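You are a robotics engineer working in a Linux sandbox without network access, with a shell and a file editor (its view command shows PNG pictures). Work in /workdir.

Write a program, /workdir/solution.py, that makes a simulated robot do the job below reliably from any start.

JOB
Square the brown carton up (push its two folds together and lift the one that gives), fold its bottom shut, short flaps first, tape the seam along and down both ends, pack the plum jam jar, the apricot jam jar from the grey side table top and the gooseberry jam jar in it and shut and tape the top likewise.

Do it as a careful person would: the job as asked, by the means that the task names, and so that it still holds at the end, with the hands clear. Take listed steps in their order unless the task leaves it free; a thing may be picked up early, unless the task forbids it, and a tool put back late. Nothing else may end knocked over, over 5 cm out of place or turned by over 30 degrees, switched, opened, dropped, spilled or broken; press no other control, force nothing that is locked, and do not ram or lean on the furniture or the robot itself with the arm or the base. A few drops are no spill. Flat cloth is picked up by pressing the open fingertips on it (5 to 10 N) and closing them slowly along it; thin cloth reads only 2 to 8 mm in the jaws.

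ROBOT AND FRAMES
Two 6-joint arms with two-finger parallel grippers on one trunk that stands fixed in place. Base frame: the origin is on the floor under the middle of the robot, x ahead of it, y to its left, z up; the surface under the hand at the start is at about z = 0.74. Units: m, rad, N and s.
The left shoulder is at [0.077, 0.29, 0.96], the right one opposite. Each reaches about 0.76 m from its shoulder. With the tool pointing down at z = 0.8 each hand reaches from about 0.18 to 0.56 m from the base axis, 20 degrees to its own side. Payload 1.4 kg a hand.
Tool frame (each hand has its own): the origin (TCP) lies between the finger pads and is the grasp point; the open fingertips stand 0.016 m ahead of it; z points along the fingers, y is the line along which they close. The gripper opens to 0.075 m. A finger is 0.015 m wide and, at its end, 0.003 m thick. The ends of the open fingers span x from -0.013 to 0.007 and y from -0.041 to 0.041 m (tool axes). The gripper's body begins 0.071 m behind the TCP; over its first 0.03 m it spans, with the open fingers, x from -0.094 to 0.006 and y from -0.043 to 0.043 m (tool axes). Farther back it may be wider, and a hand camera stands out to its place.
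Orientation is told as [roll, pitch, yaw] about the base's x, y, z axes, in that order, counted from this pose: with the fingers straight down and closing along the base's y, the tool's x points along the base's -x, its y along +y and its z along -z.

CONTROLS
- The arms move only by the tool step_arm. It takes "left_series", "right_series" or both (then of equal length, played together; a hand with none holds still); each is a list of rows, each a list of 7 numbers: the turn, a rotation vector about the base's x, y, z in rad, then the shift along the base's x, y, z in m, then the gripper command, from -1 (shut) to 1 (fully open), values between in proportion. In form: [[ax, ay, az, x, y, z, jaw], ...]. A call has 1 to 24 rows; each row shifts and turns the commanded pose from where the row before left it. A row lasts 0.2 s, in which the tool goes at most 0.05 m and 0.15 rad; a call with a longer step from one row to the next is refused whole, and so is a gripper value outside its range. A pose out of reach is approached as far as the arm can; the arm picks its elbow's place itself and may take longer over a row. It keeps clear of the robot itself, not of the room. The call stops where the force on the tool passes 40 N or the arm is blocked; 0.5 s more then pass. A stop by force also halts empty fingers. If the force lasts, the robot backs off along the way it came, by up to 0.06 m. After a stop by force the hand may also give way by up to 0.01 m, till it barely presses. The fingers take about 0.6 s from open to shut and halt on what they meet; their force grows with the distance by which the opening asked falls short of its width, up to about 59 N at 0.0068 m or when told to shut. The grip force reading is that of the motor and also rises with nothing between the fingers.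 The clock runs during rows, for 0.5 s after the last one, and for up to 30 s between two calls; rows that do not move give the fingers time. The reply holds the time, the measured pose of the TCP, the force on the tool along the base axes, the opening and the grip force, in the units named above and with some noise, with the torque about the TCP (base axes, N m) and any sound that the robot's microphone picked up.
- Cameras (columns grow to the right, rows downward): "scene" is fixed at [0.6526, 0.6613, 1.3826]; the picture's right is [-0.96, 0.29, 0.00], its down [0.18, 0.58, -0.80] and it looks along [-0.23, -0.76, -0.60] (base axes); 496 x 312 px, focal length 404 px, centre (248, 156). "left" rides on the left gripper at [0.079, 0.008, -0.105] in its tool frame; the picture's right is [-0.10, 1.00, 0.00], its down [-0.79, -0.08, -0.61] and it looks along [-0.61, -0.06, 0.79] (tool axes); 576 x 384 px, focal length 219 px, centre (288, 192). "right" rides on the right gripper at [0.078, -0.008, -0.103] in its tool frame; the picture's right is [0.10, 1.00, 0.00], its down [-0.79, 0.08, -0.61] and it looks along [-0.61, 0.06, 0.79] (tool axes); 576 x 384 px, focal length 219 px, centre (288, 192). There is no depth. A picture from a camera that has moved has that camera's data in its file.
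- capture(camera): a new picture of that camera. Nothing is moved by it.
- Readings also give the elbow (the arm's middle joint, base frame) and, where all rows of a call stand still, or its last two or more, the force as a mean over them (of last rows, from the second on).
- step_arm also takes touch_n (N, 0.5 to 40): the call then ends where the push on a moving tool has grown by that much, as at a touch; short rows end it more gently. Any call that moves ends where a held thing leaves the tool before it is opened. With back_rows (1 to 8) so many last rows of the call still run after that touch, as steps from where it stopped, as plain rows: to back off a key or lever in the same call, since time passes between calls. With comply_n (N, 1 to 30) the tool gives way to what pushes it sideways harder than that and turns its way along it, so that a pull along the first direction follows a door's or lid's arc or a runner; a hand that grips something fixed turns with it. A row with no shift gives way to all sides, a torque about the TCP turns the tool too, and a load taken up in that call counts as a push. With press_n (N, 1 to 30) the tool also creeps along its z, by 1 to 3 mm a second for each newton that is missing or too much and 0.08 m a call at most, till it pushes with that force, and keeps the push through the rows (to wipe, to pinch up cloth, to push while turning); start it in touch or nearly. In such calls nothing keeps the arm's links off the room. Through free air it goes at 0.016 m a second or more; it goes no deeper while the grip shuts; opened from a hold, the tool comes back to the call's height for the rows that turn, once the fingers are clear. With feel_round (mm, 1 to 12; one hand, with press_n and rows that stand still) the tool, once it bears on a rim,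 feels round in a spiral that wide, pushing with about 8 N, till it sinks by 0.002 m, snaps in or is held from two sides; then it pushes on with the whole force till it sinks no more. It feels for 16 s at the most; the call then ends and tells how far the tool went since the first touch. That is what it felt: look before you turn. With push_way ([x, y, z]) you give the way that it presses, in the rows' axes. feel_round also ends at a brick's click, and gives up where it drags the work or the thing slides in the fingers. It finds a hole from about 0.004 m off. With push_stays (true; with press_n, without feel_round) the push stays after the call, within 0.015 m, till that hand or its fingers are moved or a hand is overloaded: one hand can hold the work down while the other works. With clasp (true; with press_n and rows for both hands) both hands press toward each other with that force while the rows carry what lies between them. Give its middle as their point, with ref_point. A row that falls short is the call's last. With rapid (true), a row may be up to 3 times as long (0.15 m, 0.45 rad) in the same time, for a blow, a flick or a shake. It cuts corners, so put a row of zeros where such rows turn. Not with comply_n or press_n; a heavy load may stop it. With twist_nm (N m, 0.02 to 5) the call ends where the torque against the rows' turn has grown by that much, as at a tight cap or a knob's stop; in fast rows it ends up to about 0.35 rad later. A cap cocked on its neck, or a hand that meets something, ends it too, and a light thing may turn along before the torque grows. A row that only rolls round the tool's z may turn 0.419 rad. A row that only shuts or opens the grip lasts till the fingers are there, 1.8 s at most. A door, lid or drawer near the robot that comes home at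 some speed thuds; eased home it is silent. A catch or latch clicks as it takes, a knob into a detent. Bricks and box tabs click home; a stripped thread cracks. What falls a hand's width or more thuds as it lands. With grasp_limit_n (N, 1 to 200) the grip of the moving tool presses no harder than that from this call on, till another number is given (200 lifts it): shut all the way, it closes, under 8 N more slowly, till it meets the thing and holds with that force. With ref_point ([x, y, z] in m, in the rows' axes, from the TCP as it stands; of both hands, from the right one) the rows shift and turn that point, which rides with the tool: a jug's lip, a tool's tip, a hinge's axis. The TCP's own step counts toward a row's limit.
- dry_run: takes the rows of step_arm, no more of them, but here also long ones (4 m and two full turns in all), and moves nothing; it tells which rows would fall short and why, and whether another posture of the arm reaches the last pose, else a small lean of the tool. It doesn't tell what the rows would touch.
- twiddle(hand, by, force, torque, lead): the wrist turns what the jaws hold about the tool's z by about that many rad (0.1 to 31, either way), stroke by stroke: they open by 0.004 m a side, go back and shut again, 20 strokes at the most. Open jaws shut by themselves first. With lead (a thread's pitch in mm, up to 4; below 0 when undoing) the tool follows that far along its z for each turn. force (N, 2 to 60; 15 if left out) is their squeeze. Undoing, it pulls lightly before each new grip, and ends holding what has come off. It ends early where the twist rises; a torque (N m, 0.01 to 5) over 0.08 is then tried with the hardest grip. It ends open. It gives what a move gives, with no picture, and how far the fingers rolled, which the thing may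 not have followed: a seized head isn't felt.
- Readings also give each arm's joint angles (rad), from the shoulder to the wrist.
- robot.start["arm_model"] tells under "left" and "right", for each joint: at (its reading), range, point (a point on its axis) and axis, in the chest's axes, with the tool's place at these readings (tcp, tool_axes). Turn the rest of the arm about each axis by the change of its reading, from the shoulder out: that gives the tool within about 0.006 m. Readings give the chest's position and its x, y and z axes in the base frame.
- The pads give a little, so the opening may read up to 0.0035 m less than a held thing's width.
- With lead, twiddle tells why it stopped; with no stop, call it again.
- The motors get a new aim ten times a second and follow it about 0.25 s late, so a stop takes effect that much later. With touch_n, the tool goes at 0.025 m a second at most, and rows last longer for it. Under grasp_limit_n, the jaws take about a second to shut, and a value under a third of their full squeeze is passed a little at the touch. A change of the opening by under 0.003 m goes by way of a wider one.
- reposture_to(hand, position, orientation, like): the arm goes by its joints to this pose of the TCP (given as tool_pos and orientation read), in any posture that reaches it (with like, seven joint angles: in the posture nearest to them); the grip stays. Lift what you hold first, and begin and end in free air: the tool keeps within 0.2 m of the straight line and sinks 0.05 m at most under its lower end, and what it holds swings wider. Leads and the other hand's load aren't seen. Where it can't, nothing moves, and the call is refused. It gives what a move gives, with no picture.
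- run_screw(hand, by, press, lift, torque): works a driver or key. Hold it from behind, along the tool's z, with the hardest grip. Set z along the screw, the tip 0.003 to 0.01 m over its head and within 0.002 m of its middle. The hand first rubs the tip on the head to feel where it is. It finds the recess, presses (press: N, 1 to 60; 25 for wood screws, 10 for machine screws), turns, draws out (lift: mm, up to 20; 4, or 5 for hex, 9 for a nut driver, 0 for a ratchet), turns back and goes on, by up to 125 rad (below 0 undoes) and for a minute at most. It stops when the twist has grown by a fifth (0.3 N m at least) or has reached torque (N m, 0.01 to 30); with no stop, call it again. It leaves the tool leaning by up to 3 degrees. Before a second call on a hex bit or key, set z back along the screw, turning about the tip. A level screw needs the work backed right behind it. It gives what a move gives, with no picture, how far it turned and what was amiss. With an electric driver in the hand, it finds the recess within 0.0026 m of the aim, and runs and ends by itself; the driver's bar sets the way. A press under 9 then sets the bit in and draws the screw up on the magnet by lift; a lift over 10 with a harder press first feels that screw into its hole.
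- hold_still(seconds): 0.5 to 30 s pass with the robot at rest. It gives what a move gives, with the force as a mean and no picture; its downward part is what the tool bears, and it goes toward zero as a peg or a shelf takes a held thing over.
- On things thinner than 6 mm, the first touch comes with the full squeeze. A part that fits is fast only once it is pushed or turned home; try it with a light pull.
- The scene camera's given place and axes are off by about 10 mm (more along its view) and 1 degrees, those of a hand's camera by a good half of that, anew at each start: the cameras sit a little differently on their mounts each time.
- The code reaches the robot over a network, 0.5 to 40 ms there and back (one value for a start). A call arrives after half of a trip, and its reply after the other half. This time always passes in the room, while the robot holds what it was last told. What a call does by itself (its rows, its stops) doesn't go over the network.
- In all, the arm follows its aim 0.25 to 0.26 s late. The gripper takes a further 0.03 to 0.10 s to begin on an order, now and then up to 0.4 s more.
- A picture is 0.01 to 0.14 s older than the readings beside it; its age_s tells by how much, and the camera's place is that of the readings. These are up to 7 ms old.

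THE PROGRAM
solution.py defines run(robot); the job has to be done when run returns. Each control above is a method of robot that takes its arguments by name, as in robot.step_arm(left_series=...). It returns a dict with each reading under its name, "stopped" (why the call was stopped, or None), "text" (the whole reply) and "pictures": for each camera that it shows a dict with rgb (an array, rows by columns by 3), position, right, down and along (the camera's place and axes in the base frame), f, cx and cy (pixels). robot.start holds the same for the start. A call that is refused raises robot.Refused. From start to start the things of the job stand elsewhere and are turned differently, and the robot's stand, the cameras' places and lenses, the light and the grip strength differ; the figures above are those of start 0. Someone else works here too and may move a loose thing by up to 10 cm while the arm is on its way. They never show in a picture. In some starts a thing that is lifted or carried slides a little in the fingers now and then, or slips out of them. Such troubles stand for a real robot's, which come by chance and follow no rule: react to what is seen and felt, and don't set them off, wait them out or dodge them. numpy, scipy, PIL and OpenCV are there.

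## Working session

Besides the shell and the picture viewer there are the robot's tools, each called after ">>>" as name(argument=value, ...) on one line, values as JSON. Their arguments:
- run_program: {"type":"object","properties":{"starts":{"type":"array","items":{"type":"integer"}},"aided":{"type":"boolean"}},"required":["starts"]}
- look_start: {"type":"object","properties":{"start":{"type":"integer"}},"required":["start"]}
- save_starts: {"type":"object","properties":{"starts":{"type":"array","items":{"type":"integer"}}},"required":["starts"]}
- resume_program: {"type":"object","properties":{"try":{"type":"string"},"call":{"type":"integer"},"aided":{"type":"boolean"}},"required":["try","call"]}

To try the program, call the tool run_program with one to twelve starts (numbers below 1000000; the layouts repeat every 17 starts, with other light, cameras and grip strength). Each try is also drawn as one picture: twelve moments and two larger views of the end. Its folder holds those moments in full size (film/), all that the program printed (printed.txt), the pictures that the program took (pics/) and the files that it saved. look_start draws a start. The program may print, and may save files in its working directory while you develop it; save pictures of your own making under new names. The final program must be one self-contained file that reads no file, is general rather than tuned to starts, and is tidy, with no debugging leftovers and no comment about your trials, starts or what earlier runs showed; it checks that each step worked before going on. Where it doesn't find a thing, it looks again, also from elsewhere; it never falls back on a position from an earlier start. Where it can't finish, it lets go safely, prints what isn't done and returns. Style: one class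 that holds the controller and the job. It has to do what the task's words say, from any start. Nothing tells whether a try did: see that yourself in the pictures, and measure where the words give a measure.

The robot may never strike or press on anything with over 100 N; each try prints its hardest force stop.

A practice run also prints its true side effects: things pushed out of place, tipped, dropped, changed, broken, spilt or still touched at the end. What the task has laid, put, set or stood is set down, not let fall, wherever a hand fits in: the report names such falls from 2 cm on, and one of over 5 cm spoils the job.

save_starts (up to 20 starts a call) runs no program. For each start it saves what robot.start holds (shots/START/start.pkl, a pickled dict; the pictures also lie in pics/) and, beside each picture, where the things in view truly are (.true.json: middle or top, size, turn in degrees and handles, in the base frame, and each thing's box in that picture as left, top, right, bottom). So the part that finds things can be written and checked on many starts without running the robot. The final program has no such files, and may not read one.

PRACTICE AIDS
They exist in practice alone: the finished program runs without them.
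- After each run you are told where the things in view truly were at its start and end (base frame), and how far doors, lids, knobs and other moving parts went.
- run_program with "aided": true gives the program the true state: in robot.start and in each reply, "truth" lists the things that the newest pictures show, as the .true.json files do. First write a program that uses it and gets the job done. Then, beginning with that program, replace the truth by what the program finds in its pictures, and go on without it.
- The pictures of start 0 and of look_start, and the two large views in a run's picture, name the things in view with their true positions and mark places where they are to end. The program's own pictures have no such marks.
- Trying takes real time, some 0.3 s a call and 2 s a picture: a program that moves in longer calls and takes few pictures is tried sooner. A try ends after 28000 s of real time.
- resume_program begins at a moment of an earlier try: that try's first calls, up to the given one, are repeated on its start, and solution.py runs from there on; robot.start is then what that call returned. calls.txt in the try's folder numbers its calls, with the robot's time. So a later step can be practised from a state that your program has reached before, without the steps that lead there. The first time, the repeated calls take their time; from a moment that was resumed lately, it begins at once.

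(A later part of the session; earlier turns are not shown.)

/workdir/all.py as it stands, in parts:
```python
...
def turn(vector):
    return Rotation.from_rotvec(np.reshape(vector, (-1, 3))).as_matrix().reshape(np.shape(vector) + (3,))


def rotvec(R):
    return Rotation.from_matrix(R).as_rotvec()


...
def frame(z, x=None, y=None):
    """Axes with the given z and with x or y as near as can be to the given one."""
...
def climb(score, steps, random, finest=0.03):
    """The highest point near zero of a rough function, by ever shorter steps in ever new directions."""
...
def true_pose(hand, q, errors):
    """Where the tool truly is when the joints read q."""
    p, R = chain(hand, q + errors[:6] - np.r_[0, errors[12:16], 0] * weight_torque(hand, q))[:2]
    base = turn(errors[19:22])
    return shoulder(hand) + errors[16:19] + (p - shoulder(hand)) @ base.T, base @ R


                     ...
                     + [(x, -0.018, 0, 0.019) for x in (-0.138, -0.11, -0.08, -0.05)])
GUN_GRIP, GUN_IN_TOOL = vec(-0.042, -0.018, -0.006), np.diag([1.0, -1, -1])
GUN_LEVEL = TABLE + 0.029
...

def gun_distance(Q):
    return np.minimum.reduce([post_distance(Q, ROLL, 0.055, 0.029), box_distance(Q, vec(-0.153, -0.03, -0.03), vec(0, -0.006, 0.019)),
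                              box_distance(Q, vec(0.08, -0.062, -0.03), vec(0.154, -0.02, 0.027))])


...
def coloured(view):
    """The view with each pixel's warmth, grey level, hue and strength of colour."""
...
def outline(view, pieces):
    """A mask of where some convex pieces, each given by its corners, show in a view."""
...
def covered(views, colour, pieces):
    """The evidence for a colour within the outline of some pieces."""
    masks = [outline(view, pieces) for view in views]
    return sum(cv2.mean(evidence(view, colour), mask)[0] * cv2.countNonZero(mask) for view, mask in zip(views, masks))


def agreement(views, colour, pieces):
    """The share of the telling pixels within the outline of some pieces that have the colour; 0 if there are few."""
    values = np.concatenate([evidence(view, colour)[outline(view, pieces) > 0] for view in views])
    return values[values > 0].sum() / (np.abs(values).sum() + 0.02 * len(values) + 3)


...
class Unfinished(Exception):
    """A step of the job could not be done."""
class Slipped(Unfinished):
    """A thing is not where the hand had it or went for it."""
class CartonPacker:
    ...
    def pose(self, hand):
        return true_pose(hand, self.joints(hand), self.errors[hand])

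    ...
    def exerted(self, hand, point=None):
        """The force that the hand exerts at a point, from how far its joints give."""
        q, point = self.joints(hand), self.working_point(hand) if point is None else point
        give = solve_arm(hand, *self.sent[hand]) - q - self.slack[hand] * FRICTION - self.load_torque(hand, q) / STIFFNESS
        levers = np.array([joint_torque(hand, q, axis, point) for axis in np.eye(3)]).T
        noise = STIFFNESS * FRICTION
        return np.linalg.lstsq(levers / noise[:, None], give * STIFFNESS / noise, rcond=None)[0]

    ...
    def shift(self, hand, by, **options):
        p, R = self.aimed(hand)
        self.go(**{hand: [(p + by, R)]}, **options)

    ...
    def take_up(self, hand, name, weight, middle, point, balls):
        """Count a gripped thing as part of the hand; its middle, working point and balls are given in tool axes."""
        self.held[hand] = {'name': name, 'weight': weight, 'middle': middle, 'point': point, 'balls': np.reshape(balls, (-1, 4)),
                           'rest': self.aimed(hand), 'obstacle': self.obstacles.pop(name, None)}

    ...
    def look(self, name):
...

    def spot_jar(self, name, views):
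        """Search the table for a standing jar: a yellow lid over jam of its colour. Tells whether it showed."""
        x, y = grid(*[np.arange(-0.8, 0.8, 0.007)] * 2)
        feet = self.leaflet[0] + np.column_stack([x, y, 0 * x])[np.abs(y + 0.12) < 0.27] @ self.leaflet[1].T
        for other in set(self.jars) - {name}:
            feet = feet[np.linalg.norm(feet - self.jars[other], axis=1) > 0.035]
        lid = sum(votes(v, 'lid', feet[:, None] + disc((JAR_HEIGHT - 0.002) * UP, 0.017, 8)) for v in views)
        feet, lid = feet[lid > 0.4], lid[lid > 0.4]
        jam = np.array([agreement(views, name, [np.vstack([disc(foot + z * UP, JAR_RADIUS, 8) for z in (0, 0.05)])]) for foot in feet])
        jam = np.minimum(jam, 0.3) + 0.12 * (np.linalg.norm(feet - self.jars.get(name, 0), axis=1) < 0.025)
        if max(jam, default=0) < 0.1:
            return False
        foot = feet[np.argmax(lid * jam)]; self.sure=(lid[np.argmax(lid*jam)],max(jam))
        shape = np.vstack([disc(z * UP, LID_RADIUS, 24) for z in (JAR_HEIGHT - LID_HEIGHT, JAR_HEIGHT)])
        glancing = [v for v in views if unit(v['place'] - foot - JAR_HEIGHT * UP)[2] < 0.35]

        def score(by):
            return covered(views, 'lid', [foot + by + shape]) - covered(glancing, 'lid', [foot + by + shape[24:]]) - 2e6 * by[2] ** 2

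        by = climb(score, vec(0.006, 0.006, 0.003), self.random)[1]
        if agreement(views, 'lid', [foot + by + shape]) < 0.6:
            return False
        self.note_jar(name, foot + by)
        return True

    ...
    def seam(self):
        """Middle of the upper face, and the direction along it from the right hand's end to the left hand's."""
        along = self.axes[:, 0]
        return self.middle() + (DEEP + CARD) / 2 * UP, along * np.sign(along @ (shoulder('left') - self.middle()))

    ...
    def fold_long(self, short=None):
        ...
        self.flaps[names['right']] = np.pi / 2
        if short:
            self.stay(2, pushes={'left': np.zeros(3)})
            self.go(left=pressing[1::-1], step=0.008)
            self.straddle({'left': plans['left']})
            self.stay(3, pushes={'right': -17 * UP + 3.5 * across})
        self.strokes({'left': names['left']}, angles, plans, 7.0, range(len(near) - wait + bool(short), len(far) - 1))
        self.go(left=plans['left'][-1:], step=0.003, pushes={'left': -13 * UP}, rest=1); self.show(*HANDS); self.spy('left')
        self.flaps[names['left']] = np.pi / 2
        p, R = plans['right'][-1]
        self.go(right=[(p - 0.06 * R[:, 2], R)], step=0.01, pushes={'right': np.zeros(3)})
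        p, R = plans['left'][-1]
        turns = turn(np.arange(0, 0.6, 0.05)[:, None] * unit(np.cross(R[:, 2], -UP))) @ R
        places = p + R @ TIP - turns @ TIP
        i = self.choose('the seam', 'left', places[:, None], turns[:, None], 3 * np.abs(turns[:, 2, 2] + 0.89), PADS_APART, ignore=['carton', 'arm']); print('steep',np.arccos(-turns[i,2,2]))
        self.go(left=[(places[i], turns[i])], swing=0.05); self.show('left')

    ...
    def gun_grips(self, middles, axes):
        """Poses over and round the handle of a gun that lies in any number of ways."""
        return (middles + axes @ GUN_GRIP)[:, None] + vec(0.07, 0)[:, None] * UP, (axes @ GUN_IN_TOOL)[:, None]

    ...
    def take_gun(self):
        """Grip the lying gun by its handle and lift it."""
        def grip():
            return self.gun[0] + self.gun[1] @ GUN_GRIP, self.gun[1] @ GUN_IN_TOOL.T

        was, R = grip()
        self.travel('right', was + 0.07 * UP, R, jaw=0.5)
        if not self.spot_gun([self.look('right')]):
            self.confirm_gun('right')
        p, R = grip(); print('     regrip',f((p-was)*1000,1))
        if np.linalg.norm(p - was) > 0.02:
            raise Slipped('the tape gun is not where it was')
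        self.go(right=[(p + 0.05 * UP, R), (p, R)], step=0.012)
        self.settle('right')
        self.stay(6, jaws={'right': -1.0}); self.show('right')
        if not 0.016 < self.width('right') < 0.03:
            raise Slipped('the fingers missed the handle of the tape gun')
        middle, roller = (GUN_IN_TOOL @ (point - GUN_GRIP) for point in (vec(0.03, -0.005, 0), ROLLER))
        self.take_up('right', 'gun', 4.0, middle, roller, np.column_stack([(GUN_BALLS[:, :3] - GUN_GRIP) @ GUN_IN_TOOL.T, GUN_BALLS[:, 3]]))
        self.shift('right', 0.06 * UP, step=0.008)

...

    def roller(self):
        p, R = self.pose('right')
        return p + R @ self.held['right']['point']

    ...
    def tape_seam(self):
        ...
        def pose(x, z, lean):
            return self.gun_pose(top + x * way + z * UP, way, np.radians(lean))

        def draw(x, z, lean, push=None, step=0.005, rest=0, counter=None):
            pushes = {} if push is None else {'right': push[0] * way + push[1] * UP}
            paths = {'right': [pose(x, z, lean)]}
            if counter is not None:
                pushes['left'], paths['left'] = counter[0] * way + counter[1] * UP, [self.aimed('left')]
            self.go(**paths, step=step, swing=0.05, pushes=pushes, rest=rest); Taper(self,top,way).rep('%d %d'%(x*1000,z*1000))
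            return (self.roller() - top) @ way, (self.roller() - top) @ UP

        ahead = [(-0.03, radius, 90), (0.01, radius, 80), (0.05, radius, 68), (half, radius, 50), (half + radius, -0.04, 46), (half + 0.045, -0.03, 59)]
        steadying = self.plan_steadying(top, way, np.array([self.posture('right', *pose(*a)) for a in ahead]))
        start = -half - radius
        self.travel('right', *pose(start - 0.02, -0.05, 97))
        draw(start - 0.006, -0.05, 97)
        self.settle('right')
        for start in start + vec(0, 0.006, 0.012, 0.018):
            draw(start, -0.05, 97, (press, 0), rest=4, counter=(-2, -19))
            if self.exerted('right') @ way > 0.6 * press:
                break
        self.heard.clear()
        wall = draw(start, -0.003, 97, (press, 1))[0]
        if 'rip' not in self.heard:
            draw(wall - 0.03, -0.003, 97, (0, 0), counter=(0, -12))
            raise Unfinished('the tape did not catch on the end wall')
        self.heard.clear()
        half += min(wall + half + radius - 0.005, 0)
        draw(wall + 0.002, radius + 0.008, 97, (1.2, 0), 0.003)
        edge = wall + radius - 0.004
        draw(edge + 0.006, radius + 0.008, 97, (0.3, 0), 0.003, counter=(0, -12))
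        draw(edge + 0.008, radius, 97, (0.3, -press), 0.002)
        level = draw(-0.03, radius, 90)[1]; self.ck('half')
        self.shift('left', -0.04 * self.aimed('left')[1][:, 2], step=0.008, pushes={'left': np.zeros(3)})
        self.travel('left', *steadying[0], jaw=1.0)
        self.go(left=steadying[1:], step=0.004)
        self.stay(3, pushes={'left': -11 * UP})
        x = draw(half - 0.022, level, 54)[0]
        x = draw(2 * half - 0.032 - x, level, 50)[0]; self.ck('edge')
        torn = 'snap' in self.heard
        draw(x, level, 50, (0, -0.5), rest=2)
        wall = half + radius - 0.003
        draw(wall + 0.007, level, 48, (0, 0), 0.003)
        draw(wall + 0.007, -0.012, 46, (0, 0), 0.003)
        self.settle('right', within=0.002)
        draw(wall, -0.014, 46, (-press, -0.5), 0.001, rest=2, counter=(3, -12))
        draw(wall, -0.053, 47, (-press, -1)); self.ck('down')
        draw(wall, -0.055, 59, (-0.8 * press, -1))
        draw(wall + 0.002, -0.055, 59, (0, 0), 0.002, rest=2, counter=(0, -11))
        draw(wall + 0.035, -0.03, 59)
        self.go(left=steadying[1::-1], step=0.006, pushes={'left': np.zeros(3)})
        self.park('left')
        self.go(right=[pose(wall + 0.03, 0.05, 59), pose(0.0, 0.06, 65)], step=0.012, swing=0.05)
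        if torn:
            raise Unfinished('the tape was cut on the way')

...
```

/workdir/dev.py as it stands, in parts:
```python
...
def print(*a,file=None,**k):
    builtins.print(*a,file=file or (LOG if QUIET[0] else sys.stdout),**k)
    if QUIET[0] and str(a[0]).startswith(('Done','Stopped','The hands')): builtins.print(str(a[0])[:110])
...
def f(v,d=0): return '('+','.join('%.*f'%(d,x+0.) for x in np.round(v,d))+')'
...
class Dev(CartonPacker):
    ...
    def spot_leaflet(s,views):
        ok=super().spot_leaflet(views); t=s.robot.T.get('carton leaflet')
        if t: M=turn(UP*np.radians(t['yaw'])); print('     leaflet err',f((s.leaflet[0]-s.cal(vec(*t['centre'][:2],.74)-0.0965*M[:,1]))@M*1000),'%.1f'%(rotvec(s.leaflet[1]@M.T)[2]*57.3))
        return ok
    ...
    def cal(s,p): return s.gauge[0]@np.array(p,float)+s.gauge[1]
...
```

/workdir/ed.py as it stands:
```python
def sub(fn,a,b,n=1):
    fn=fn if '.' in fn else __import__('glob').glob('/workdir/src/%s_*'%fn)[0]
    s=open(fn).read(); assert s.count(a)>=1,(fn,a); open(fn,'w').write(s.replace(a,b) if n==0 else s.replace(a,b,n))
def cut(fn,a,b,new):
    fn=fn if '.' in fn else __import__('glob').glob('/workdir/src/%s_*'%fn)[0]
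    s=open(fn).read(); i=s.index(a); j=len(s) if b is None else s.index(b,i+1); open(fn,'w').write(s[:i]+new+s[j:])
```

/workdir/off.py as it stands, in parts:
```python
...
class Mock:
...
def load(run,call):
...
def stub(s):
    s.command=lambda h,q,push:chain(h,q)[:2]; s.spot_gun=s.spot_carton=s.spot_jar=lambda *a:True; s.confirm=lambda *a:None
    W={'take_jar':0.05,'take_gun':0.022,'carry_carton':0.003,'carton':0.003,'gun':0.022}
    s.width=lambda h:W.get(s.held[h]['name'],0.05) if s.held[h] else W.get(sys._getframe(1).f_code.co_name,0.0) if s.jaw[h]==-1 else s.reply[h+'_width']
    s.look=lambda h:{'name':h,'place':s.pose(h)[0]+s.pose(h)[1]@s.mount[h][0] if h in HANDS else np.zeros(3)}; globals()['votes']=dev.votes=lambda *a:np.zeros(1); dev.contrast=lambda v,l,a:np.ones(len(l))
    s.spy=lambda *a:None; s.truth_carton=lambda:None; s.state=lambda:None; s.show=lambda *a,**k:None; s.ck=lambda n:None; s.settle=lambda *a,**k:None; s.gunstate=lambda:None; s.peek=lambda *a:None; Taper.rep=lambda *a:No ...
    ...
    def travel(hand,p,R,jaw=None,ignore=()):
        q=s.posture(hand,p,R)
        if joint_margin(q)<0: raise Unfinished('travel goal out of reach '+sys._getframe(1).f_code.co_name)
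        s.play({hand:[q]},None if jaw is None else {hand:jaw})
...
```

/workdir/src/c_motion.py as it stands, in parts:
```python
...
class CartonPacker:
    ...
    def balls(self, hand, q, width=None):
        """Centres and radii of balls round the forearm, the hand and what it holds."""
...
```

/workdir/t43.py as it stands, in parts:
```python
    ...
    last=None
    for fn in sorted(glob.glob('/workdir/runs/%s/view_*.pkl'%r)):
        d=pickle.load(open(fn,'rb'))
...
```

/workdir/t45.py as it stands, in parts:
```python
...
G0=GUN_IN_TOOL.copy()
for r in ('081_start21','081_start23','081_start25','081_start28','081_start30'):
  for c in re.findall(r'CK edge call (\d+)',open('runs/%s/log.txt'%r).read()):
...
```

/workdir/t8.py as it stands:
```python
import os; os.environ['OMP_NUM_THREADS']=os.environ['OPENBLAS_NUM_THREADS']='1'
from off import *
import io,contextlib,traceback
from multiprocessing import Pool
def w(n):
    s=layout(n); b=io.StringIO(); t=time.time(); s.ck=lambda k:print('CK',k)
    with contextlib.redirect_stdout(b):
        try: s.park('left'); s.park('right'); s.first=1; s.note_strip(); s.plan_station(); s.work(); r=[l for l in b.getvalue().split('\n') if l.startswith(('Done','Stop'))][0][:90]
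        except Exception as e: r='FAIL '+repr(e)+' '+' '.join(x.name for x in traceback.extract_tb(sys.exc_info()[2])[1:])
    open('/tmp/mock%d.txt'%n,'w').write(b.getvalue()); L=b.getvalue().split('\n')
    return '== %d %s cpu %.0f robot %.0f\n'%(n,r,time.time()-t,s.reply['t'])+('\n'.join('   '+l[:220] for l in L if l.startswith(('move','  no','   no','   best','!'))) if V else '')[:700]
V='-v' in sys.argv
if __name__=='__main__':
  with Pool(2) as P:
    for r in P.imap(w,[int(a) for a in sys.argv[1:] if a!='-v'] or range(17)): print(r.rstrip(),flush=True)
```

```bash
cd /workdir && cat > t47.py <<'EOF'
from off import *
G=np.diag([1.,-1,-1])
for fn in sorted(glob.glob('runs/0[5-8]*/view_*.pkl')):
    try: d=pickle.load(open(fn,'rb'))
    except Exception: continue
    if d.get('held',{}).get('right')=='gun' and 'red tape gun' in d['seen']:
        st=d['state']; p,R=true_pose('right',st['aim']['right'],st['errors']['right']); t=d['T']['red tape gun']
        print(fn[5:],d['view']['name'],'model tilt %.1f'%np.degrees(np.arccos(-R[2,2])),'true',t['tilt'],'err',f((d['gauge'][0]@vec(*t['centre'])+d['gauge'][1]-(p-R@G@GUN_GRIP))@R@G*1000))
EOF
python t47.py | tail -40
```

```text
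074_start11/view_0377.pkl scene model tilt 90.0 true 90 err (5,2,5)
074_start11/view_0379.pkl left model tilt 90.0 true 90 err (5,2,5)
074_start11/view_0381.pkl right model tilt 90.0 true 90 err (5,2,5)
074_start12/view_0410.pkl scene model tilt 90.0 true 90 err (1,2,3)
074_start12/view_0412.pkl left model tilt 90.0 true 90 err (1,1,2)
074_start12/view_0414.pkl right model tilt 90.0 true 90 err (1,1,2)
074_start2/view_0496.pkl scene model tilt 90.0 true 90 err (3,-2,4)
074_start2/view_0498.pkl left model tilt 90.0 true 90 err (3,-2,4)
074_start2/view_0500.pkl right model tilt 90.0 true 90 err (3,-2,4)
074_start3/view_0356.pkl scene model tilt 90.0 true 90 err (5,0,2)
074_start3/view_0358.pkl left model tilt 90.0 true 90 err (5,0,2)
074_start3/view_0360.pkl right model tilt 90.0 true 90 err (5,0,2)
074_start4/view_0450.pkl scene model tilt 90.0 true 98 err (11,5,-29)
074_start4/view_0452.pkl left model tilt 90.0 true 98 err (10,4,-29)
074_start4/view_0454.pkl right model tilt 90.0 true 98 err (10,4,-29)
074_start6/view_0463.pkl scene model tilt 90.0 true 90 err (0,1,3)
074_start6/view_0465.pkl left model tilt 90.0 true 90 err (-1,0,4)
074_start6/view_0467.pkl right model tilt 90.0 true 90 err (-1,0,4)
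079_start19/view_0821.pkl scene model tilt 90.0 true 90 err (6,-5,5)
079_start19/view_0937.pkl scene model tilt 90.0 true 90 err (6,-4,7)
079_start19/view_1050.pkl scene model tilt 90.0 true 89 err (8,-4,5)
079_start21/view_0972.pkl scene model tilt 90.0 true 90 err (4,-6,1)
079_start21/view_1100.pkl scene model tilt 90.0 true 91 err (5,-4,3)
079_start21/view_1210.pkl scene model tilt 90.0 true 90 err (6,-4,2)
079_start25/view_0476.pkl scene model tilt 90.0 true 90 err (0,-2,3)
079_start25/view_0590.pkl scene model tilt 90.0 true 90 err (4,-1,-1)
079_start27/view_0942.pkl scene model tilt 90.0 true 91 err (-3,-13,-5)
079_start28/view_0467.pkl scene model tilt 90.7 true 66 err (-4,-12,22)
079_start29/view_0943.pkl scene model tilt 90.0 true 89 err (5,-8,5)
079_start29/view_1057.pkl scene model tilt 90.0 true 89 err (5,-9,2)
079_start29/view_1178.pkl scene model tilt 90.0 true 89 err (9,-7,3)
081_start22/view_0439.pkl scene model tilt 90.0 true 92 err (3,-6,0)
081_start22/view_0545.pkl scene model tilt 90.0 true 93 err (8,-7,0)
081_start22/view_0982.pkl scene model tilt 90.0 true 96 err (7,-1,-5)
081_start32/view_0406.pkl scene model tilt 90.0 true 90 err (11,-4,-2)
081_start32/view_0526.pkl scene model tilt 90.0 true 92 err (7,-5,-2)
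081_start34/view_0715.pkl scene model tilt 90.0 true 90 err (6,-3,2)
081_start34/view_0807.pkl scene model tilt 90.0 true 92 err (4,-3,0)
```

```bash
cd /workdir && sed -n 120,250p src/b_things.py | grep -v "^\s*$"; grep -n "def climb" -A16 src/a_geometry.py
```

```text
    tint -= np.median(tint[pale], 0) if pale.any() else 0
    return {**view, 'warm': rgb[..., 0] - rgb[..., 2], 'grey': rgb.mean(2), 'strength': np.hypot(tint[..., 0], tint[..., 1]),
            'hue': np.degrees(bearing(tint)), 'evidence': {}}
def evidence(view, colour):
    """For each pixel: 1 where it has the colour, -1 where it is pale, 0 where something else may hide the colour."""
    if colour not in view['evidence']:
        low, high, least = COLOURS[colour]
        strong = np.clip((view['strength'] - least) / 0.08 + 0.5, 0, 1) * (view['hue'] > low) * (view['hue'] < high) * (view['grey'] > 28)
        pale = np.clip((0.22 - view['strength']) / 0.08 + 0.5, 0, 1) * np.clip((view['grey'] - 80) / 40, 0, 1)
        jam = sum(np.maximum(evidence(view, name), 0) for name in JARS) * (np.abs(view['hue'] - 78) > 11) if colour == 'lid' else 0
        pixels = np.dstack(np.meshgrid(*(np.arange(n) + 0.5 for n in strong.shape[::-1])))
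        view['evidence'][colour] = ((strong - pale - jam) * in_sight(view, pixels, 1)).astype(np.float32)
    return view['evidence'][colour]
def votes(view, colour, P):
    """The mean evidence for a colour at sets of points."""
    image = evidence(view, colour)
    columns, rows = np.moveaxis(np.clip(project(view, P), 0, np.subtract(image.shape[::-1], 1)).astype(int), -1, 0)
    return image[rows, columns].mean(-1)
def contrast(view, line, across):
    """How much the tint of a strip differs from that of the card beside it, at points along it; nan where it doesn't show."""
    pixels = project(view, line + vec(-0.012, 0, 0.012, -0.045, 0.045)[:, None, None] * across)
    strength = sample(view['strength'], pixels)
    tint = strength * np.exp(1j * np.radians(sample(view['hue'], pixels)))
    shown = in_sight(view, pixels).all(0) & (strength[3:] > 0.2).all(0)
    return np.where(shown, np.abs(tint[:3].mean(0) - tint[3:].mean(0)), np.nan)
def outline(view, pieces):
    """A mask of where some convex pieces, each given by its corners, show in a view."""
    mask = np.zeros(view['rgb'].shape[:2], np.uint8)
    for corners in pieces:
        pixels = project(view, corners) - 0.5
        if np.abs(pixels).max() < 2000:
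            cv2.fillConvexPoly(mask, cv2.convexHull(np.int32(pixels * 16)), 1, cv2.LINE_8, 4)
    return mask
def covered(views, colour, pieces):
    """The evidence for a colour within the outline of some pieces."""
    masks = [outline(view, pieces) for view in views]
    return sum(cv2.mean(evidence(view, colour), mask)[0] * cv2.countNonZero(mask) for view, mask in zip(views, masks))
def agreement(views, colour, pieces):
    """The share of the telling pixels within the outline of some pieces that have the colour; 0 if there are few."""
    values = np.concatenate([evidence(view, colour)[outline(view, pieces) > 0] for view in views])
    return values[values > 0].sum() / (np.abs(values).sum() + 0.02 * len(values) + 3)
def project(view, P):
    d = (P - view['place']) @ view['axes']
    return d[..., :2] / np.maximum(d[..., 2:], 1e-3) * view['f'] + view['centre']
def rays(view, pixels):
    d = (np.asarray(pixels, float) - view['centre']) / view['f']
    return np.concatenate([d, np.ones(d.shape[:-1] + (1,))], -1) @ view['axes'].T
def onto_level(view, pixels, height):
    d = rays(view, pixels)
    return view['place'] + d * (height - view['place'][2]) / np.minimum(d[..., 2:], -1e-6)
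def sample(image, pixels):
    return map_coordinates(image, [pixels[..., 1] - 0.5, pixels[..., 0] - 0.5], order=1, mode='nearest')
def in_sight(view, pixels, border=4):
    """Which pixels lie in the picture and are not covered by the camera's own hand."""
    u, v = pixels[..., 0], pixels[..., 1]
    columns, rows = 2 * view['centre']
    seen = (u > border) & (u < columns - border) & (v > border) & (v < rows - border)
    if view['name'] in HANDS:
        spread = np.abs(u - 288) - view['width'] * 750
        seen &= ~((v > 148) & (spread < np.minimum(12 + (v - 148) * 0.85, 115))
                  & ((spread > -14 - (v - 148) * 0.1) | (v > 240)))
    return seen
def edge_normals(view, P, along, outward):
    """Pixels of points on edges, and the unit normals there that point the outward way."""
    pixels = project(view, P)
    normals = unit(project(view, P + 1e-3 * along) - pixels)[:, ::-1] * (-1, 1)
    return pixels, normals * np.sign(np.sum((project(view, P + 1e-3 * outward) - pixels) * normals, 1))[:, None]
def steepest_drop(image, pixels, normals, reach):
    """Where along each normal the image falls most within reach, and by how much."""
    steps = np.arange(-reach - 1.25, reach + 1.26, 0.25)
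    profile = sample(image, pixels[:, None] + steps[:, None] * normals[:, None])
    drop = profile[:, :-8] - profile[:, 8:]
    i, k = np.arange(len(drop)), drop[:, 1:-1].argmax(1) + 1
    bend = np.maximum(2 * drop[i, k] - drop[i, k + 1] - drop[i, k - 1], 1e-6)
    shift = steps[k + 4] + np.clip(0.125 * (drop[i, k + 1] - drop[i, k - 1]) / bend, -0.2, 0.2)
    return pixels + shift[:, None] * normals, drop[i, k]
def softened(residuals, scale):
    """Residuals whose squares grow only slowly beyond scale, so that strays count little."""
    return np.sign(residuals) * np.sqrt(np.log1p((residuals / scale) ** 2))
def fingertip_pixels(views):
    """The two open fingertips, from pictures in which only the background changes."""
    grey = np.percentile([v['rgb'][125:215, 190:386].astype(np.float32).mean(2) for v in views], 70, axis=0)
    grey = cv2.resize(grey, None, fx=8, fy=8, interpolation=cv2.INTER_CUBIC)
    tips = []
    for left in (0, 98):
        part = grey[:, left * 8:(left + 98) * 8]
        level = (np.percentile(part[-100:], 20) + np.median(part[:160])) / 2
        for _ in range(2):
            labels = cv2.connectedComponents((part < level).astype(np.uint8))[1]
            if not labels[-1].any():
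                return None
            rows, columns = np.nonzero(labels == np.bincount(labels[-1][labels[-1] > 0]).argmax())
            row = rows.min()
            column = columns[rows < row + 16].mean()
            if row < 40 or not 30 < column < 750:
                return None
            c = int(column)
            level = (np.percentile(part[row + 30:row + 70, c - 20:c + 20], 10)
                     + np.median(part[row - 40:row - 16, c - 30:c + 30])) / 2
        tips.append((190 + left + (column + 0.5) / 8, 125 + row / 8))
    return np.array(tips)
74:def climb(score, steps, random, finest=0.03):
75-    """The highest point near zero of a rough function, by ever shorter steps in ever new directions."""
76-    x, scale = np.zeros(len(steps)), 1.0
77-    best = score(x)
78-    while scale > finest:
79-        before = best
80-        for step in np.linalg.qr(random.normal(size=(len(steps),) * 2))[0] * steps * scale:
81-            for way in (step, -step):
82-                if (value := score(x + way)) > best:
83-                    x, best = x + way, value
84-                    break
85-        scale *= 0.9 if best > before else 0.6
86-    return best, x
87-
88-
89-# ---------------------------------------------------------------- the arms
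90-
```

```bash
cd /workdir && cat > t48.py <<'EOF'
from off import *
G=np.diag([1.,-1,-1]); rnd=np.random.default_rng(0); ims=[]
def fit(view,p,R,tag):
    hub=(RED_PARTS[0]-GUN_GRIP)@G.T
    def pieces(x): return [p+(hub@turn(x[0]*Y).T+np.r_[x[1:],0])@R.T]
    o=''
    for k in range(3):
        x=climb(lambda x:covered([view],'red',pieces(x))-covered([view],'apricot',pieces(x)),vec(0.04,0.004,0.004),rnd)[1]; o+=' %.1f %s'%(np.degrees(x[0]),f(x[1:]*1000,1))
    print(tag,o,'%.2f'%agreement([view],'red',pieces(x)))
    im=view['rgb'].copy(); cs=cv2.findContours(outline(view,pieces(x)),cv2.RETR_EXTERNAL,cv2.CHAIN_APPROX_NONE)[0]; cv2.drawContours(im,cs,-1,(0,255,0),1); ims.append(im[:230,88:488])
for fn in sorted(glob.glob('runs/0[5-8]*/view_*.pkl')):
    try: d=pickle.load(open(fn,'rb'))
    except Exception: continue
    if d.get('held',{}).get('right')=='gun' and d['view']['name']=='right':
        v=coloured(d['view']); st=d['state']; p,R=true_pose('right',v['q'],st['errors']['right']); fit(v,p,R,fn[5:]+' %s'%d['T']['red tape gun']['tilt'])
s=load('081_start22',419); v=coloured(pickle.load(open('runs/081_start22/view_0457.pkl','rb'))['view']); v['rgb']=cv2.imread('runs/083_start22/pics/474_right.png')[...,::-1].copy(); v['width']=0.022; v=coloured(v)
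fit(v,*true_pose('right',v['q'],s.errors['right']),'083')
while len(ims)%3: ims.append(ims[0]*0)
cv2.imwrite('v/m.png',np.vstack([np.hstack(ims[i:i+3]) for i in range(0,min(len(ims),9),3)])[...,::-1])
EOF
python t48.py | tail -20
```

```text
074_start11/view_0381.pkl 90  0.6 (0.2,-2.1) 0.5 (0.0,-2.2) 0.6 (0.5,-2.4) 0.98
074_start12/view_0414.pkl 90  0.4 (1.5,-1.5) 0.6 (1.6,-1.4) 0.0 (1.0,-1.5) 0.98
074_start2/view_0500.pkl 90  1.6 (1.3,-1.4) 1.6 (1.3,-1.4) 1.6 (1.6,-1.4) 0.98
074_start3/view_0360.pkl 90  1.8 (3.7,-1.0) -0.0 (1.3,-1.4) 0.1 (1.5,-1.4) 0.98
074_start4/view_0454.pkl 98  -8.3 (14.6,0.0) -13.9 (9.9,0.0) -8.2 (13.9,0.3) 0.98
074_start6/view_0467.pkl 90  2.2 (1.6,-1.3) 1.8 (1.2,-1.3) 2.6 (2.0,-1.1) 0.98
083  -0.8 (2.8,-2.9) -2.2 (2.0,-2.4) -0.3 (3.4,-2.8) 0.98
```

View /workdir/v/m.png

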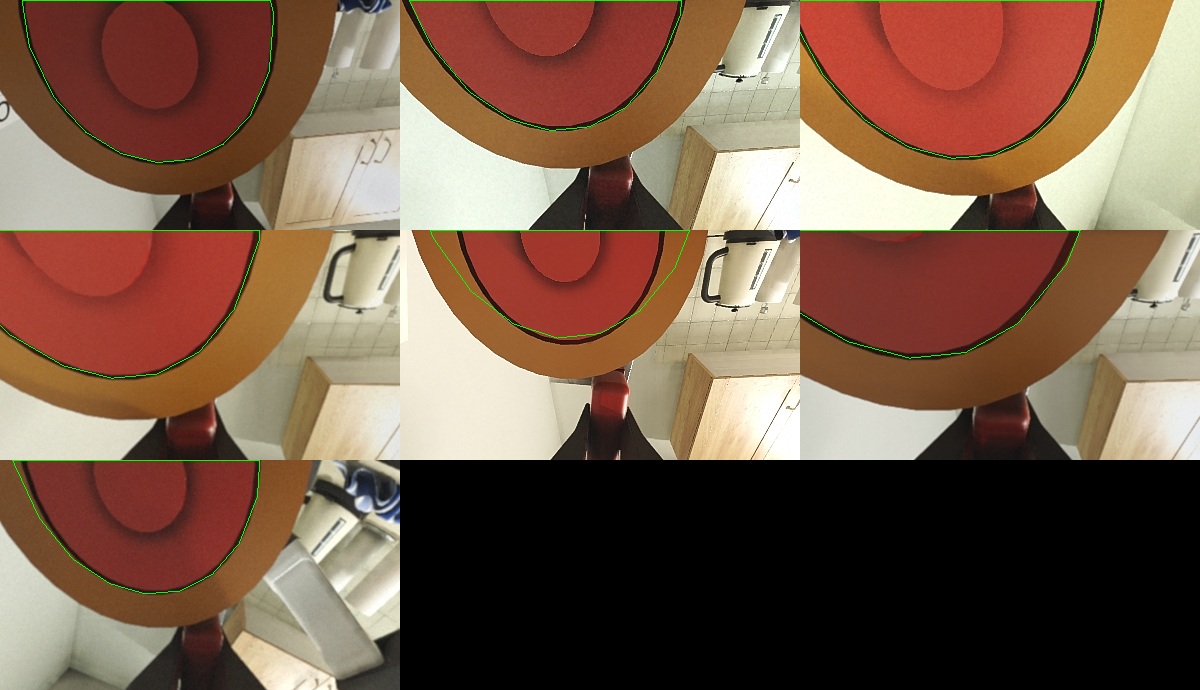

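```bash
cd /workdir && cat > e2.py <<'EOF'
from ed import *
sub('b','''GUN_GRIP, GUN_IN_TOOL = vec(-0.042, -0.018, -0.006), np.diag([1.0, -1, -1])''','''GUN_GRIP, GUN_PIVOT = vec(-0.042, -0.018, -0.006), vec(-0.08, -0.018, -0.006)
GUN_IN_TOOL = np.diag([1.0, -1, -1]) @ turn(0.12 * Y)''')
sub('b','''def gun_distance(Q):''','''def gun_in_hand(P, sag=0.0):
    """Points of the held gun in tool axes; it may have sagged nose down in the fingers."""
    return ((P - GUN_PIVOT) @ turn(sag * Y).T + GUN_PIVOT - GUN_GRIP) @ GUN_IN_TOOL.T


def gun_distance(Q):''')
sub('ca','''    def spot_jar(self''','''    def spot_sag(self):
        """How far the gripped gun seems to hang nose down, by the outline of its hub."""
        view, (p, R) = self.look('right'), self.pose('right')
        red = np.sign(28 - view['hue']) * (view['strength'] > 0.3) - (view['strength'] <= 0.3)

        def score(x):
            hub = gun_in_hand(RED_PARTS[0], x[0]) + (x[1] - 0.04 * x[0], x[2], 0)
            return red[outline(view, [p + hub @ R.T]) > 0].sum()

        return climb(score, vec(0.06, 0.004, 0.004), self.random, 0.02)[1][0]

    def spot_jar(self''')
sub('f','(axes @ GUN_IN_TOOL)[:, None]','(axes @ GUN_IN_TOOL.T)[:, None]')
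sub('f','"""Grip the lying gun by its handle and lift it."""','"""Grip the lying gun by its handle, bring it upright to the end wall and see how it sits in the fingers."""')
cut('f','        middle, roller = (GUN_IN_TOOL','    def roller(self)','''        level, (top, way) = self.spot_sag(), self.seam()
        self.take_up('right', 'gun', 4.0, gun_in_hand(vec(0.03, -0.005, 0)), gun_in_hand(ROLLER),
                     np.column_stack([gun_in_hand(GUN_BALLS[:, :3]), GUN_BALLS[:, 3]]))
        self.shift('right', 0.06 * UP, step=0.008)
        self.travel('right', *self.gun_pose(top - (LONG / 2 + 0.036) * way - 0.05 * UP, way, np.radians(97)))
        sag = max(self.spot_sag() - level - 0.01, 0); print('     sag %.1f level %.1f'%(sag*57.3,level*57.3))
        if sag > 0.12:
            raise Slipped('the tape gun has slid in the fingers')
        self.held['right'].update(sag=sag, point=gun_in_hand(ROLLER, sag))

    def gun_pose(self, roller, way, lean):
        """Tool pose with the roller at a place and the gun's handle raised by lean from the way it is drawn."""
        axes = frame(np.cross(UP, way), x=-np.cos(lean) * way - np.sin(lean) * UP)
        R = axes @ turn(-self.held['right'].get('sag', 0) * Y) @ GUN_IN_TOOL.T
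        return roller - R @ self.held['right']['point'], R

''')
sub('f','''            paths = {'right': [pose(x, z, lean)]}
''','''            paths = {'right': [pose(*place) for place in (*via, (x, z, lean))]}
''')
sub('f','rest=0, counter=None):','rest=0, counter=None, via=()):')
sub('f','''        self.travel('right', *pose(start - 0.02, -0.05, 97))
''','')
sub('f','(half + radius, -0.04, 46)','(half + radius, -0.04, 40)')
sub('f','''        x = draw(half - 0.022, level, 54)[0]
''','''        x = draw(half - 0.022, level, 54, via=np.linspace((-0.03, level, 90), (half - 0.022, level, 54), 5)[1:-1])[0]
''')
sub('f','draw(wall + 0.007, level, 48,','draw(wall + 0.007, level, 45,')
sub('f','draw(wall + 0.007, -0.012, 46,','draw(wall + 0.007, -0.012, 40,')
sub('f','draw(wall, -0.014, 46,','draw(wall, -0.014, 40,')
sub('f','draw(wall, -0.053, 47,','draw(wall, -0.053, 40,')
sub('f','''        draw(wall, -0.055, 59, (-0.8 * press, -1))''','''        draw(wall, -0.055, 59, (-0.8 * press, -1), via=[(wall, -0.054, 50)])''')
sub('f','''            if self.exerted('right') @ way > 0.6 * press:
                break
''','''            if self.exerted('right') @ way > 0.6 * press:
                break
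            if self.lag('right') @ way < -0.025:
                raise Unfinished('the roller did not meet the end wall')
''')
sub('e','''        self.flaps[names['left']] = np.pi / 2
''','''        if self.lag('left') @ UP > 0.014:
            raise Unfinished('the left hand did not come to rest on the shut flaps')
        self.flaps[names['left']] = np.pi / 2
''')
sub('off.py',"s.confirm=lambda *a:None","s.confirm=lambda *a:None; s.spot_sag=lambda:0.0")
EOF
python e2.py; cat > t48.py <<'EOF'
from off import *
dev.GUN_IN_TOOL=np.diag([1.,-1,-1]); s=load('081_start22',419); del s.spot_sag
def fit(v,pose,tag):
    s.look=lambda h:v; s.pose=lambda h:pose; print(tag,f(np.degrees([s.spot_sag() for _ in range(5)]),1))
for fn in sorted(glob.glob('runs/074*/view_*.pkl')):
    d=pickle.load(open(fn,'rb'))
    if d.get('held',{}).get('right')=='gun' and d['view']['name']=='right':
        v=coloured(d['view']); fit(v,true_pose('right',v['q'],d['state']['errors']['right']),fn[5:]+' %s'%d['T']['red tape gun']['tilt'])
v=coloured(pickle.load(open('runs/081_start22/view_0457.pkl','rb'))['view']); v['rgb']=cv2.imread('runs/083_start22/pics/474_right.png')[...,::-1].copy(); v['width']=0.022; v=coloured(v)
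fit(v,true_pose('right',v['q'],s.errors['right']),'083')
EOF
python t48.py; grep -h -B1 "^steep" runs/081_*/log.txt | grep -o "|l tip[^|]*" | sed 's/.* e(/e(/' | cut -c1-45 | tr '\n' ';'
```

```text
074_start11/view_0381.pkl 90 (-1.0,-1.1,-1.0,-1.0,-1.1)
074_start12/view_0414.pkl 90 (-0.5,-0.6,-0.8,-0.7,-0.7)
074_start2/view_0500.pkl 90 (-1.0,-0.9,-0.9,-1.0,-1.0)
074_start3/view_0360.pkl 90 (-0.1,0.0,-0.1,0.0,0.0)
074_start4/view_0454.pkl 98 (17.1,16.9,16.7,16.9,16.8)
074_start6/view_0467.pkl 90 (-1.1,-1.0,-0.9,-0.9,-1.2)
083 (1.8,1.8,1.8,1.7,1.7)
e(3.9,2.2,3.4) r2 F(-1.3,12.9,-0.7) w26.5 ;e(-5.4,-3.4,4.7) r2 F(2.1,-13.7,-0.9) w25.7 ;e(4.3,5.6,4.1) r2 F(-0.7,10.9,-0.6) w25.9 ;e(7.6,5.1,6.5) r2 F(-1.9,11.8,-0.9) w25.6 ;e(8.0,5.9,7.9) r3 F(-2.1,11.9,-1.1) w25.7 ;e(-5.9,-7.4,0.1) r2 F(0.5,-10.2,-0.2) w25.7 ;e(-8.0,-7.2,2.0) r2 F(1.3,-11.0,-0.6) w26.0 ;e(-6.2,4.3,-2.6) r2 F(2.6,12.8,0.6) w26.7 ;e(8.7,-6.0,-2.0) r3 F(-3.4,-13.7,0.8) w25.9 ;e(6.2,2.1,2.8) r2 F(-2.5,12.8,-0.4) w26.4 ;e(-4.0,-3.0,-0.6) r1 F(1.7,-12.1,-0.1) w25.6 ;e(2.8,2.0,4.6) r1 F(0.3,10.9,-1.0) w26.2 ;e(-7.6,-3.2,1.0) r2 F(1.7,-12.4,-0.6) w25.7 ;e(-3.6,2.5,-1.5) r1 F(1.4,12.7,0.3) w26.5 ;e(5.9,-3.2,-8.7) r2 F(-1.5,-12.7,1.2) w26.5 ;e(-5.3,2.9,-5.9) r2 F(0.6,10.2,0.9) w26.1 ;e(5.9,-6.0,-4.2) r2 F(0.1,-9.4,0.4) w25.9 ;e(-3.6,2.2,-3.1) r1 F(0.9,11.4,0.4) w26.3 ;e(2.0,-2.9,0.1) r1 F(0.4,-10.4,0.3) w26.0 ;e(-4.9,3.2,-5.1) r1 F(0.7,10.2,0.6) w25.9 ;e(3.8,-5.9,-2.2) r1 F(0.8,-8.8,0.3) w25.9 ;e(4.4,1.1,2.5) r1 F(-0.9,13.1,-0.2) w26.4 ;e(5.5,0.7,9.7) r2 F(-1.5,13.7,-1.0) w25.8 ;e(5.1,0.7,9.1) r2 F(-0.6,13.1,-1.1) w26.0 ;e(-6.4,-2.0,2.1) r2 F(2.9,-15.4,-0.2) w26.0 ;e(2.4,2.0,6.1) r2 F(-0.7,11.5,-1.0) w25.7 ;e(-25.6,-21.7,-1.9) r6 F(2.3,-10.6,0.6) w25.9;e(-26.7,-24.0,3.9) r6 F(0.2,-8.0,-0.4) w25.9 ;e(6.6,2.5,2.0) r2 F(-2.0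,12.5,-0.3) w26.4 ;e(-6.0,-3.2,1.7) r2 F(2.5,-12.8,-0.4) w25.6 ;
```

```bash
cd /workdir && python - <<'EOF'
from ed import *
sub('f','- level - 0.01, 0)','- level - 0.005, 0)')
import pickle,glob,numpy as np
for r in ('081_start21','081_start23'):
    last=None;prev=None
    for fn in sorted(glob.glob('/workdir/runs/%s/view_*.pkl'%r)):
        d=pickle.load(open(fn,'rb'))
        if 'carton leaflet' in d['seen']:
            t=d['T']['carton leaflet']; cur=(t['centre'],t['yaw'])
            if cur!=last: print(r,prev,'->',fn[-8:-4],d['stack'],cur)
            last=cur; prev=(fn[-8:-4],d['stack'][:2])
EOF
time python t8.py
```

```text
081_start21 None -> 0005 ['work', 'persist', 'find_things', 'survey'] ([0.54, -0.363, 0.873], -136.0)
081_start21 ('0014', ['work', 'persist']) -> 0018 ['work', 'persist', 'find_things', 'survey'] ([0.54, -0.369, 0.873], -135.0)
081_start21 ('0399', ['persist', 'shut_and_tape']) -> 0402 ['persist', 'shut_and_tape', 'check_tape', 'look_at'] ([0.541, -0.37, 0.873], -135.0)
081_start23 None -> 0004 ['work', 'persist', 'find_things', 'survey'] ([0.445, -0.421, 0.873], -133.0)
081_start23 ('0792', ['shut_and_tape', 'refind_carton']) -> 0796 ['shut_and_tape', 'refind_carton', 'seek', 'look_at'] ([0.448, -0.427, 0.873], -132.0)
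081_start23 ('0796', ['shut_and_tape', 'refind_carton']) -> 0800 ['persist', 'shut_and_tape', 'persist', 'take_gun'] ([0.448, -0.431, 0.873], -132.0)
== 0 Done: the carton holds 3 jars and is taped at both ends. cpu 32 robot 954
== 1 Done: the carton holds 3 jars and is taped at both ends. cpu 29 robot 967
== 2 Done: the carton holds 3 jars and is taped at both ends. cpu 26 robot 918
== 3 Done: the carton holds 3 jars and is taped at both ends. cpu 33 robot 946
== 4 Done: the carton holds 3 jars and is taped at both ends. cpu 43 robot 971
== 5 Done: the carton holds 3 jars and is taped at both ends. cpu 36 robot 947
== 6 Done: the carton holds 3 jars and is taped at both ends. cpu 54 robot 1026
== 7 Done: the carton holds 3 jars and is taped at both ends. cpu 43 robot 977
== 8 Done: the carton holds 3 jars and is taped at both ends. cpu 39 robot 975
== 9 Done: the carton holds 3 jars and is taped at both ends. cpu 36 robot 902
== 10 Done: the carton holds 3 jars and is taped at both ends. cpu 37 robot 970
== 11 Done: the carton holds 3 jars and is taped at both ends. cpu 34 robot 948
== 12 Done: the carton holds 3 jars and is taped at both ends. cpu 41 robot 1023
== 13 Done: the carton holds 3 jars and is taped at both ends. cpu 38 robot 960
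== 14 Done: the carton holds 3 jars and is taped at both ends. cpu 32 robot 914
== 15 Done: the carton holds 3 jars and is taped at both ends. cpu 37 robot 973
== 16 Done: the carton holds 3 jars and is taped at both ends. cpu 44 robot 944
real	5m35.984s
user	9m55.479s
sys	0m25.936s
```

```bash
cd /workdir && cat > t49.py <<'EOF'
from off import *
for r,ck,cs in (('081_start23',717,(792,796,800)),('081_start21',None,(11,14,18))):
    ck=ck or int(sorted(glob.glob('runs/%s/ck_*'%r),key=lambda x:int(x.split('ck_')[1].split('_')[0]))[0].split('ck_')[1].split('_')[0])
    s=load(r,ck); prev=None; t=s.robot.T['carton leaflet']; M=turn(UP*np.radians(t['yaw'])); print(r,'leaflet err',f((s.leaflet[0]-s.cal(vec(*t['centre'][:2],.74)-0.0965*M[:,1]))@M*1000),rotvec(s.leaflet[1]@M.T)[2]*57.3)
    for c in cs:
        fn=glob.glob('runs/%s/view_%04d.pkl'%(r,c)) or glob.glob('runs/%s/view_%04d.pkl'%(r,c-1))
        d=pickle.load(open(fn[0],'rb')); q=d['state']['aim']['right']
        for tag,Q in (('at',q[None]),)+((('line',np.linspace(prev,q,20)),) if prev is not None else ()):
            P,rad=s.balls('right',Q,0.075); g=s.obstacles['leaflet'](P)-rad; i,k=np.unravel_index(g.argmin(),g.shape)
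            print(c,tag,'gap %d'%(g.min()*1000),'step',i,'ball',k,'at',f((P[i,k]-s.leaflet[0])@s.leaflet[1],3),f(q,2), 'est',f((d['state']['leaflet'][0]-s.leaflet[0])@s.leaflet[1]*1000))
        prev=q
EOF
python t49.py; sed -n 440,484p src/c_motion.py
```

```text
081_start23 leaflet err (2,-6,0) 3.512589349313779
792 at gap 344 step 0 ball 0 at (-0.088,-0.262,0.249) (0.86,-0.50,2.25,0.72,1.70,0.77) est (0,0,0)
796 at gap 44 step 0 ball 38 at (0.054,0.048,0.251) (-0.36,0.58,1.92,1.24,0.56,1.68) est (0,0,0)
796 line gap 44 step 19 ball 38 at (0.054,0.048,0.251) (-0.36,0.58,1.92,1.24,0.56,1.68) est (0,0,0)
800 at gap 114 step 0 ball 29 at (0.306,-0.038,0.197) (-1.69,0.04,2.42,0.74,1.60,1.67) est (0,0,0)
800 line gap 15 step 9 ball 1 at (0.139,0.036,0.107) (-1.69,0.04,2.42,0.74,1.60,1.67) est (0,0,0)
081_start21 leaflet err (2,0,0) -2.3124527011417064
11 at gap 269 step 0 ball 0 at (-0.080,-0.248,0.127) (0.88,0.59,1.53,1.34,1.77,-1.62) est (12,27,0)
14 at gap 303 step 0 ball 0 at (-0.007,-0.263,0.169) (1.18,0.02,2.26,0.74,2.06,-0.84) est (12,27,0)
14 line gap 269 step 0 ball 0 at (-0.080,-0.248,0.127) (1.18,0.02,2.26,0.74,2.06,-0.84) est (12,27,0)
18 at gap 46 step 0 ball 11 at (0.104,0.026,0.156) (-0.40,0.57,1.82,1.26,0.70,-0.66) est (12,27,0)
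18 line gap 46 step 19 ball 11 at (0.104,0.026,0.156) (-0.40,0.57,1.82,1.26,0.70,-0.66) est (12,27,0)
        for goal in sorted(taken[1:], key=lambda g: g[5]):
            self.travel(hand, *true_pose(hand, goal, self.errors[hand]), jaw=1.0)
            views.append(self.look(hand))
        return views

    def look_at(self, hand, points, earlier=(), facing=None):
        """A view of some points from a handy place that shows most of them, and not as the earlier views do."""
        target = points.mean(0)
        size = np.linalg.norm(points - target, axis=1).max()
        p, R, q = self.viewpoints(hand, target, (0.19 + 0.5 * size, 0.27 + size), count=6000)
        if not len(q):
            return self.look(hand)
        place = p + R @ self.mount[hand][0]
        view = {**self.lens[hand], 'place': place[:, None], 'axes': R @ self.mount[hand][1], 'width': self.width(hand)}
        lines = place[:, None] + np.linspace(0.1, 0.9, 7)[:, None, None, None] * (points - place[:, None])
        seen = in_sight(view, project(view, points)) & (self.robot_distance(lines, OTHER[hand]) > 0).all(0)
        score = seen.mean(1) - 0.08 * np.linalg.norm(q - self.aim[hand], axis=1)
        for other in earlier:
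            score -= np.maximum(unit(place - target) @ unit(other['place'] - target) - 0.6, 0)
        if facing is not None:
            score += 3 * np.minimum(unit(place - target) @ facing, 0.5)
        self.travel(hand, p[score.argmax()], R[score.argmax()])
        self.idle.add(hand)
        return self.look(hand)

    def drag(self, what, point, by, angle, force, width, pinch=False):
        """Slide a thing under two fingertips. If they pinch a knob on it, they can also turn it."""
        R = leaning(*grid(np.arange(-np.pi, np.pi, 0.15), (0.0, 0.25, 0.5), [0.0]))
        share = vec(0, 0, 0.5, 1, 1)[:, None]
        turns = turn(share * angle * UP) @ R[:, None]
        p = point + share * by + vec(0.035, 0, 0, 0, 0.035)[:, None] * UP - turns @ TIP
        plans = {h: self.best(h, p, turns, (10 if pinch else 3) * (1 + R[:, 2, 2]), width, tips=False, ignore=[what, 'arm']) for h in HANDS}
        hand = max(plans, key=lambda h: plans[h][0])
        if plans[hand][1] is None:
            raise Unfinished(f'the {what} is out of reach')
        path = list(zip(p[plans[hand][1]], turns[plans[hand][1]])); print('drag',what,hand,f(by,3),'%.2f'%angle,'score %.2f'%plans[hand][0])
        self.park(OTHER[hand])
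        self.travel(hand, *path[0], jaw=jaw_for(width))
        (self.confirm_gun if pinch else self.confirm_carton)(hand)
        self.go(**{hand: path[1:2]}, step=0.006)
        self.stay(2, pushes={hand: -force * UP}); self.show(hand)
        self.stay(6 if pinch else 2, jaws={hand: -1.0} if pinch else None, pushes={hand: force * (0.4 * unit(by) - UP)}); self.show(hand)
        self.go(**{hand: path[2:4]}, step=0.006, swing=0.04, rest=1); self.show(hand)
        self.stay(4 if pinch else 2, jaws={hand: jaw_for(width)}, pushes={hand: np.zeros(3)})
        self.go(**{hand: path[4:]}, step=0.012)
```

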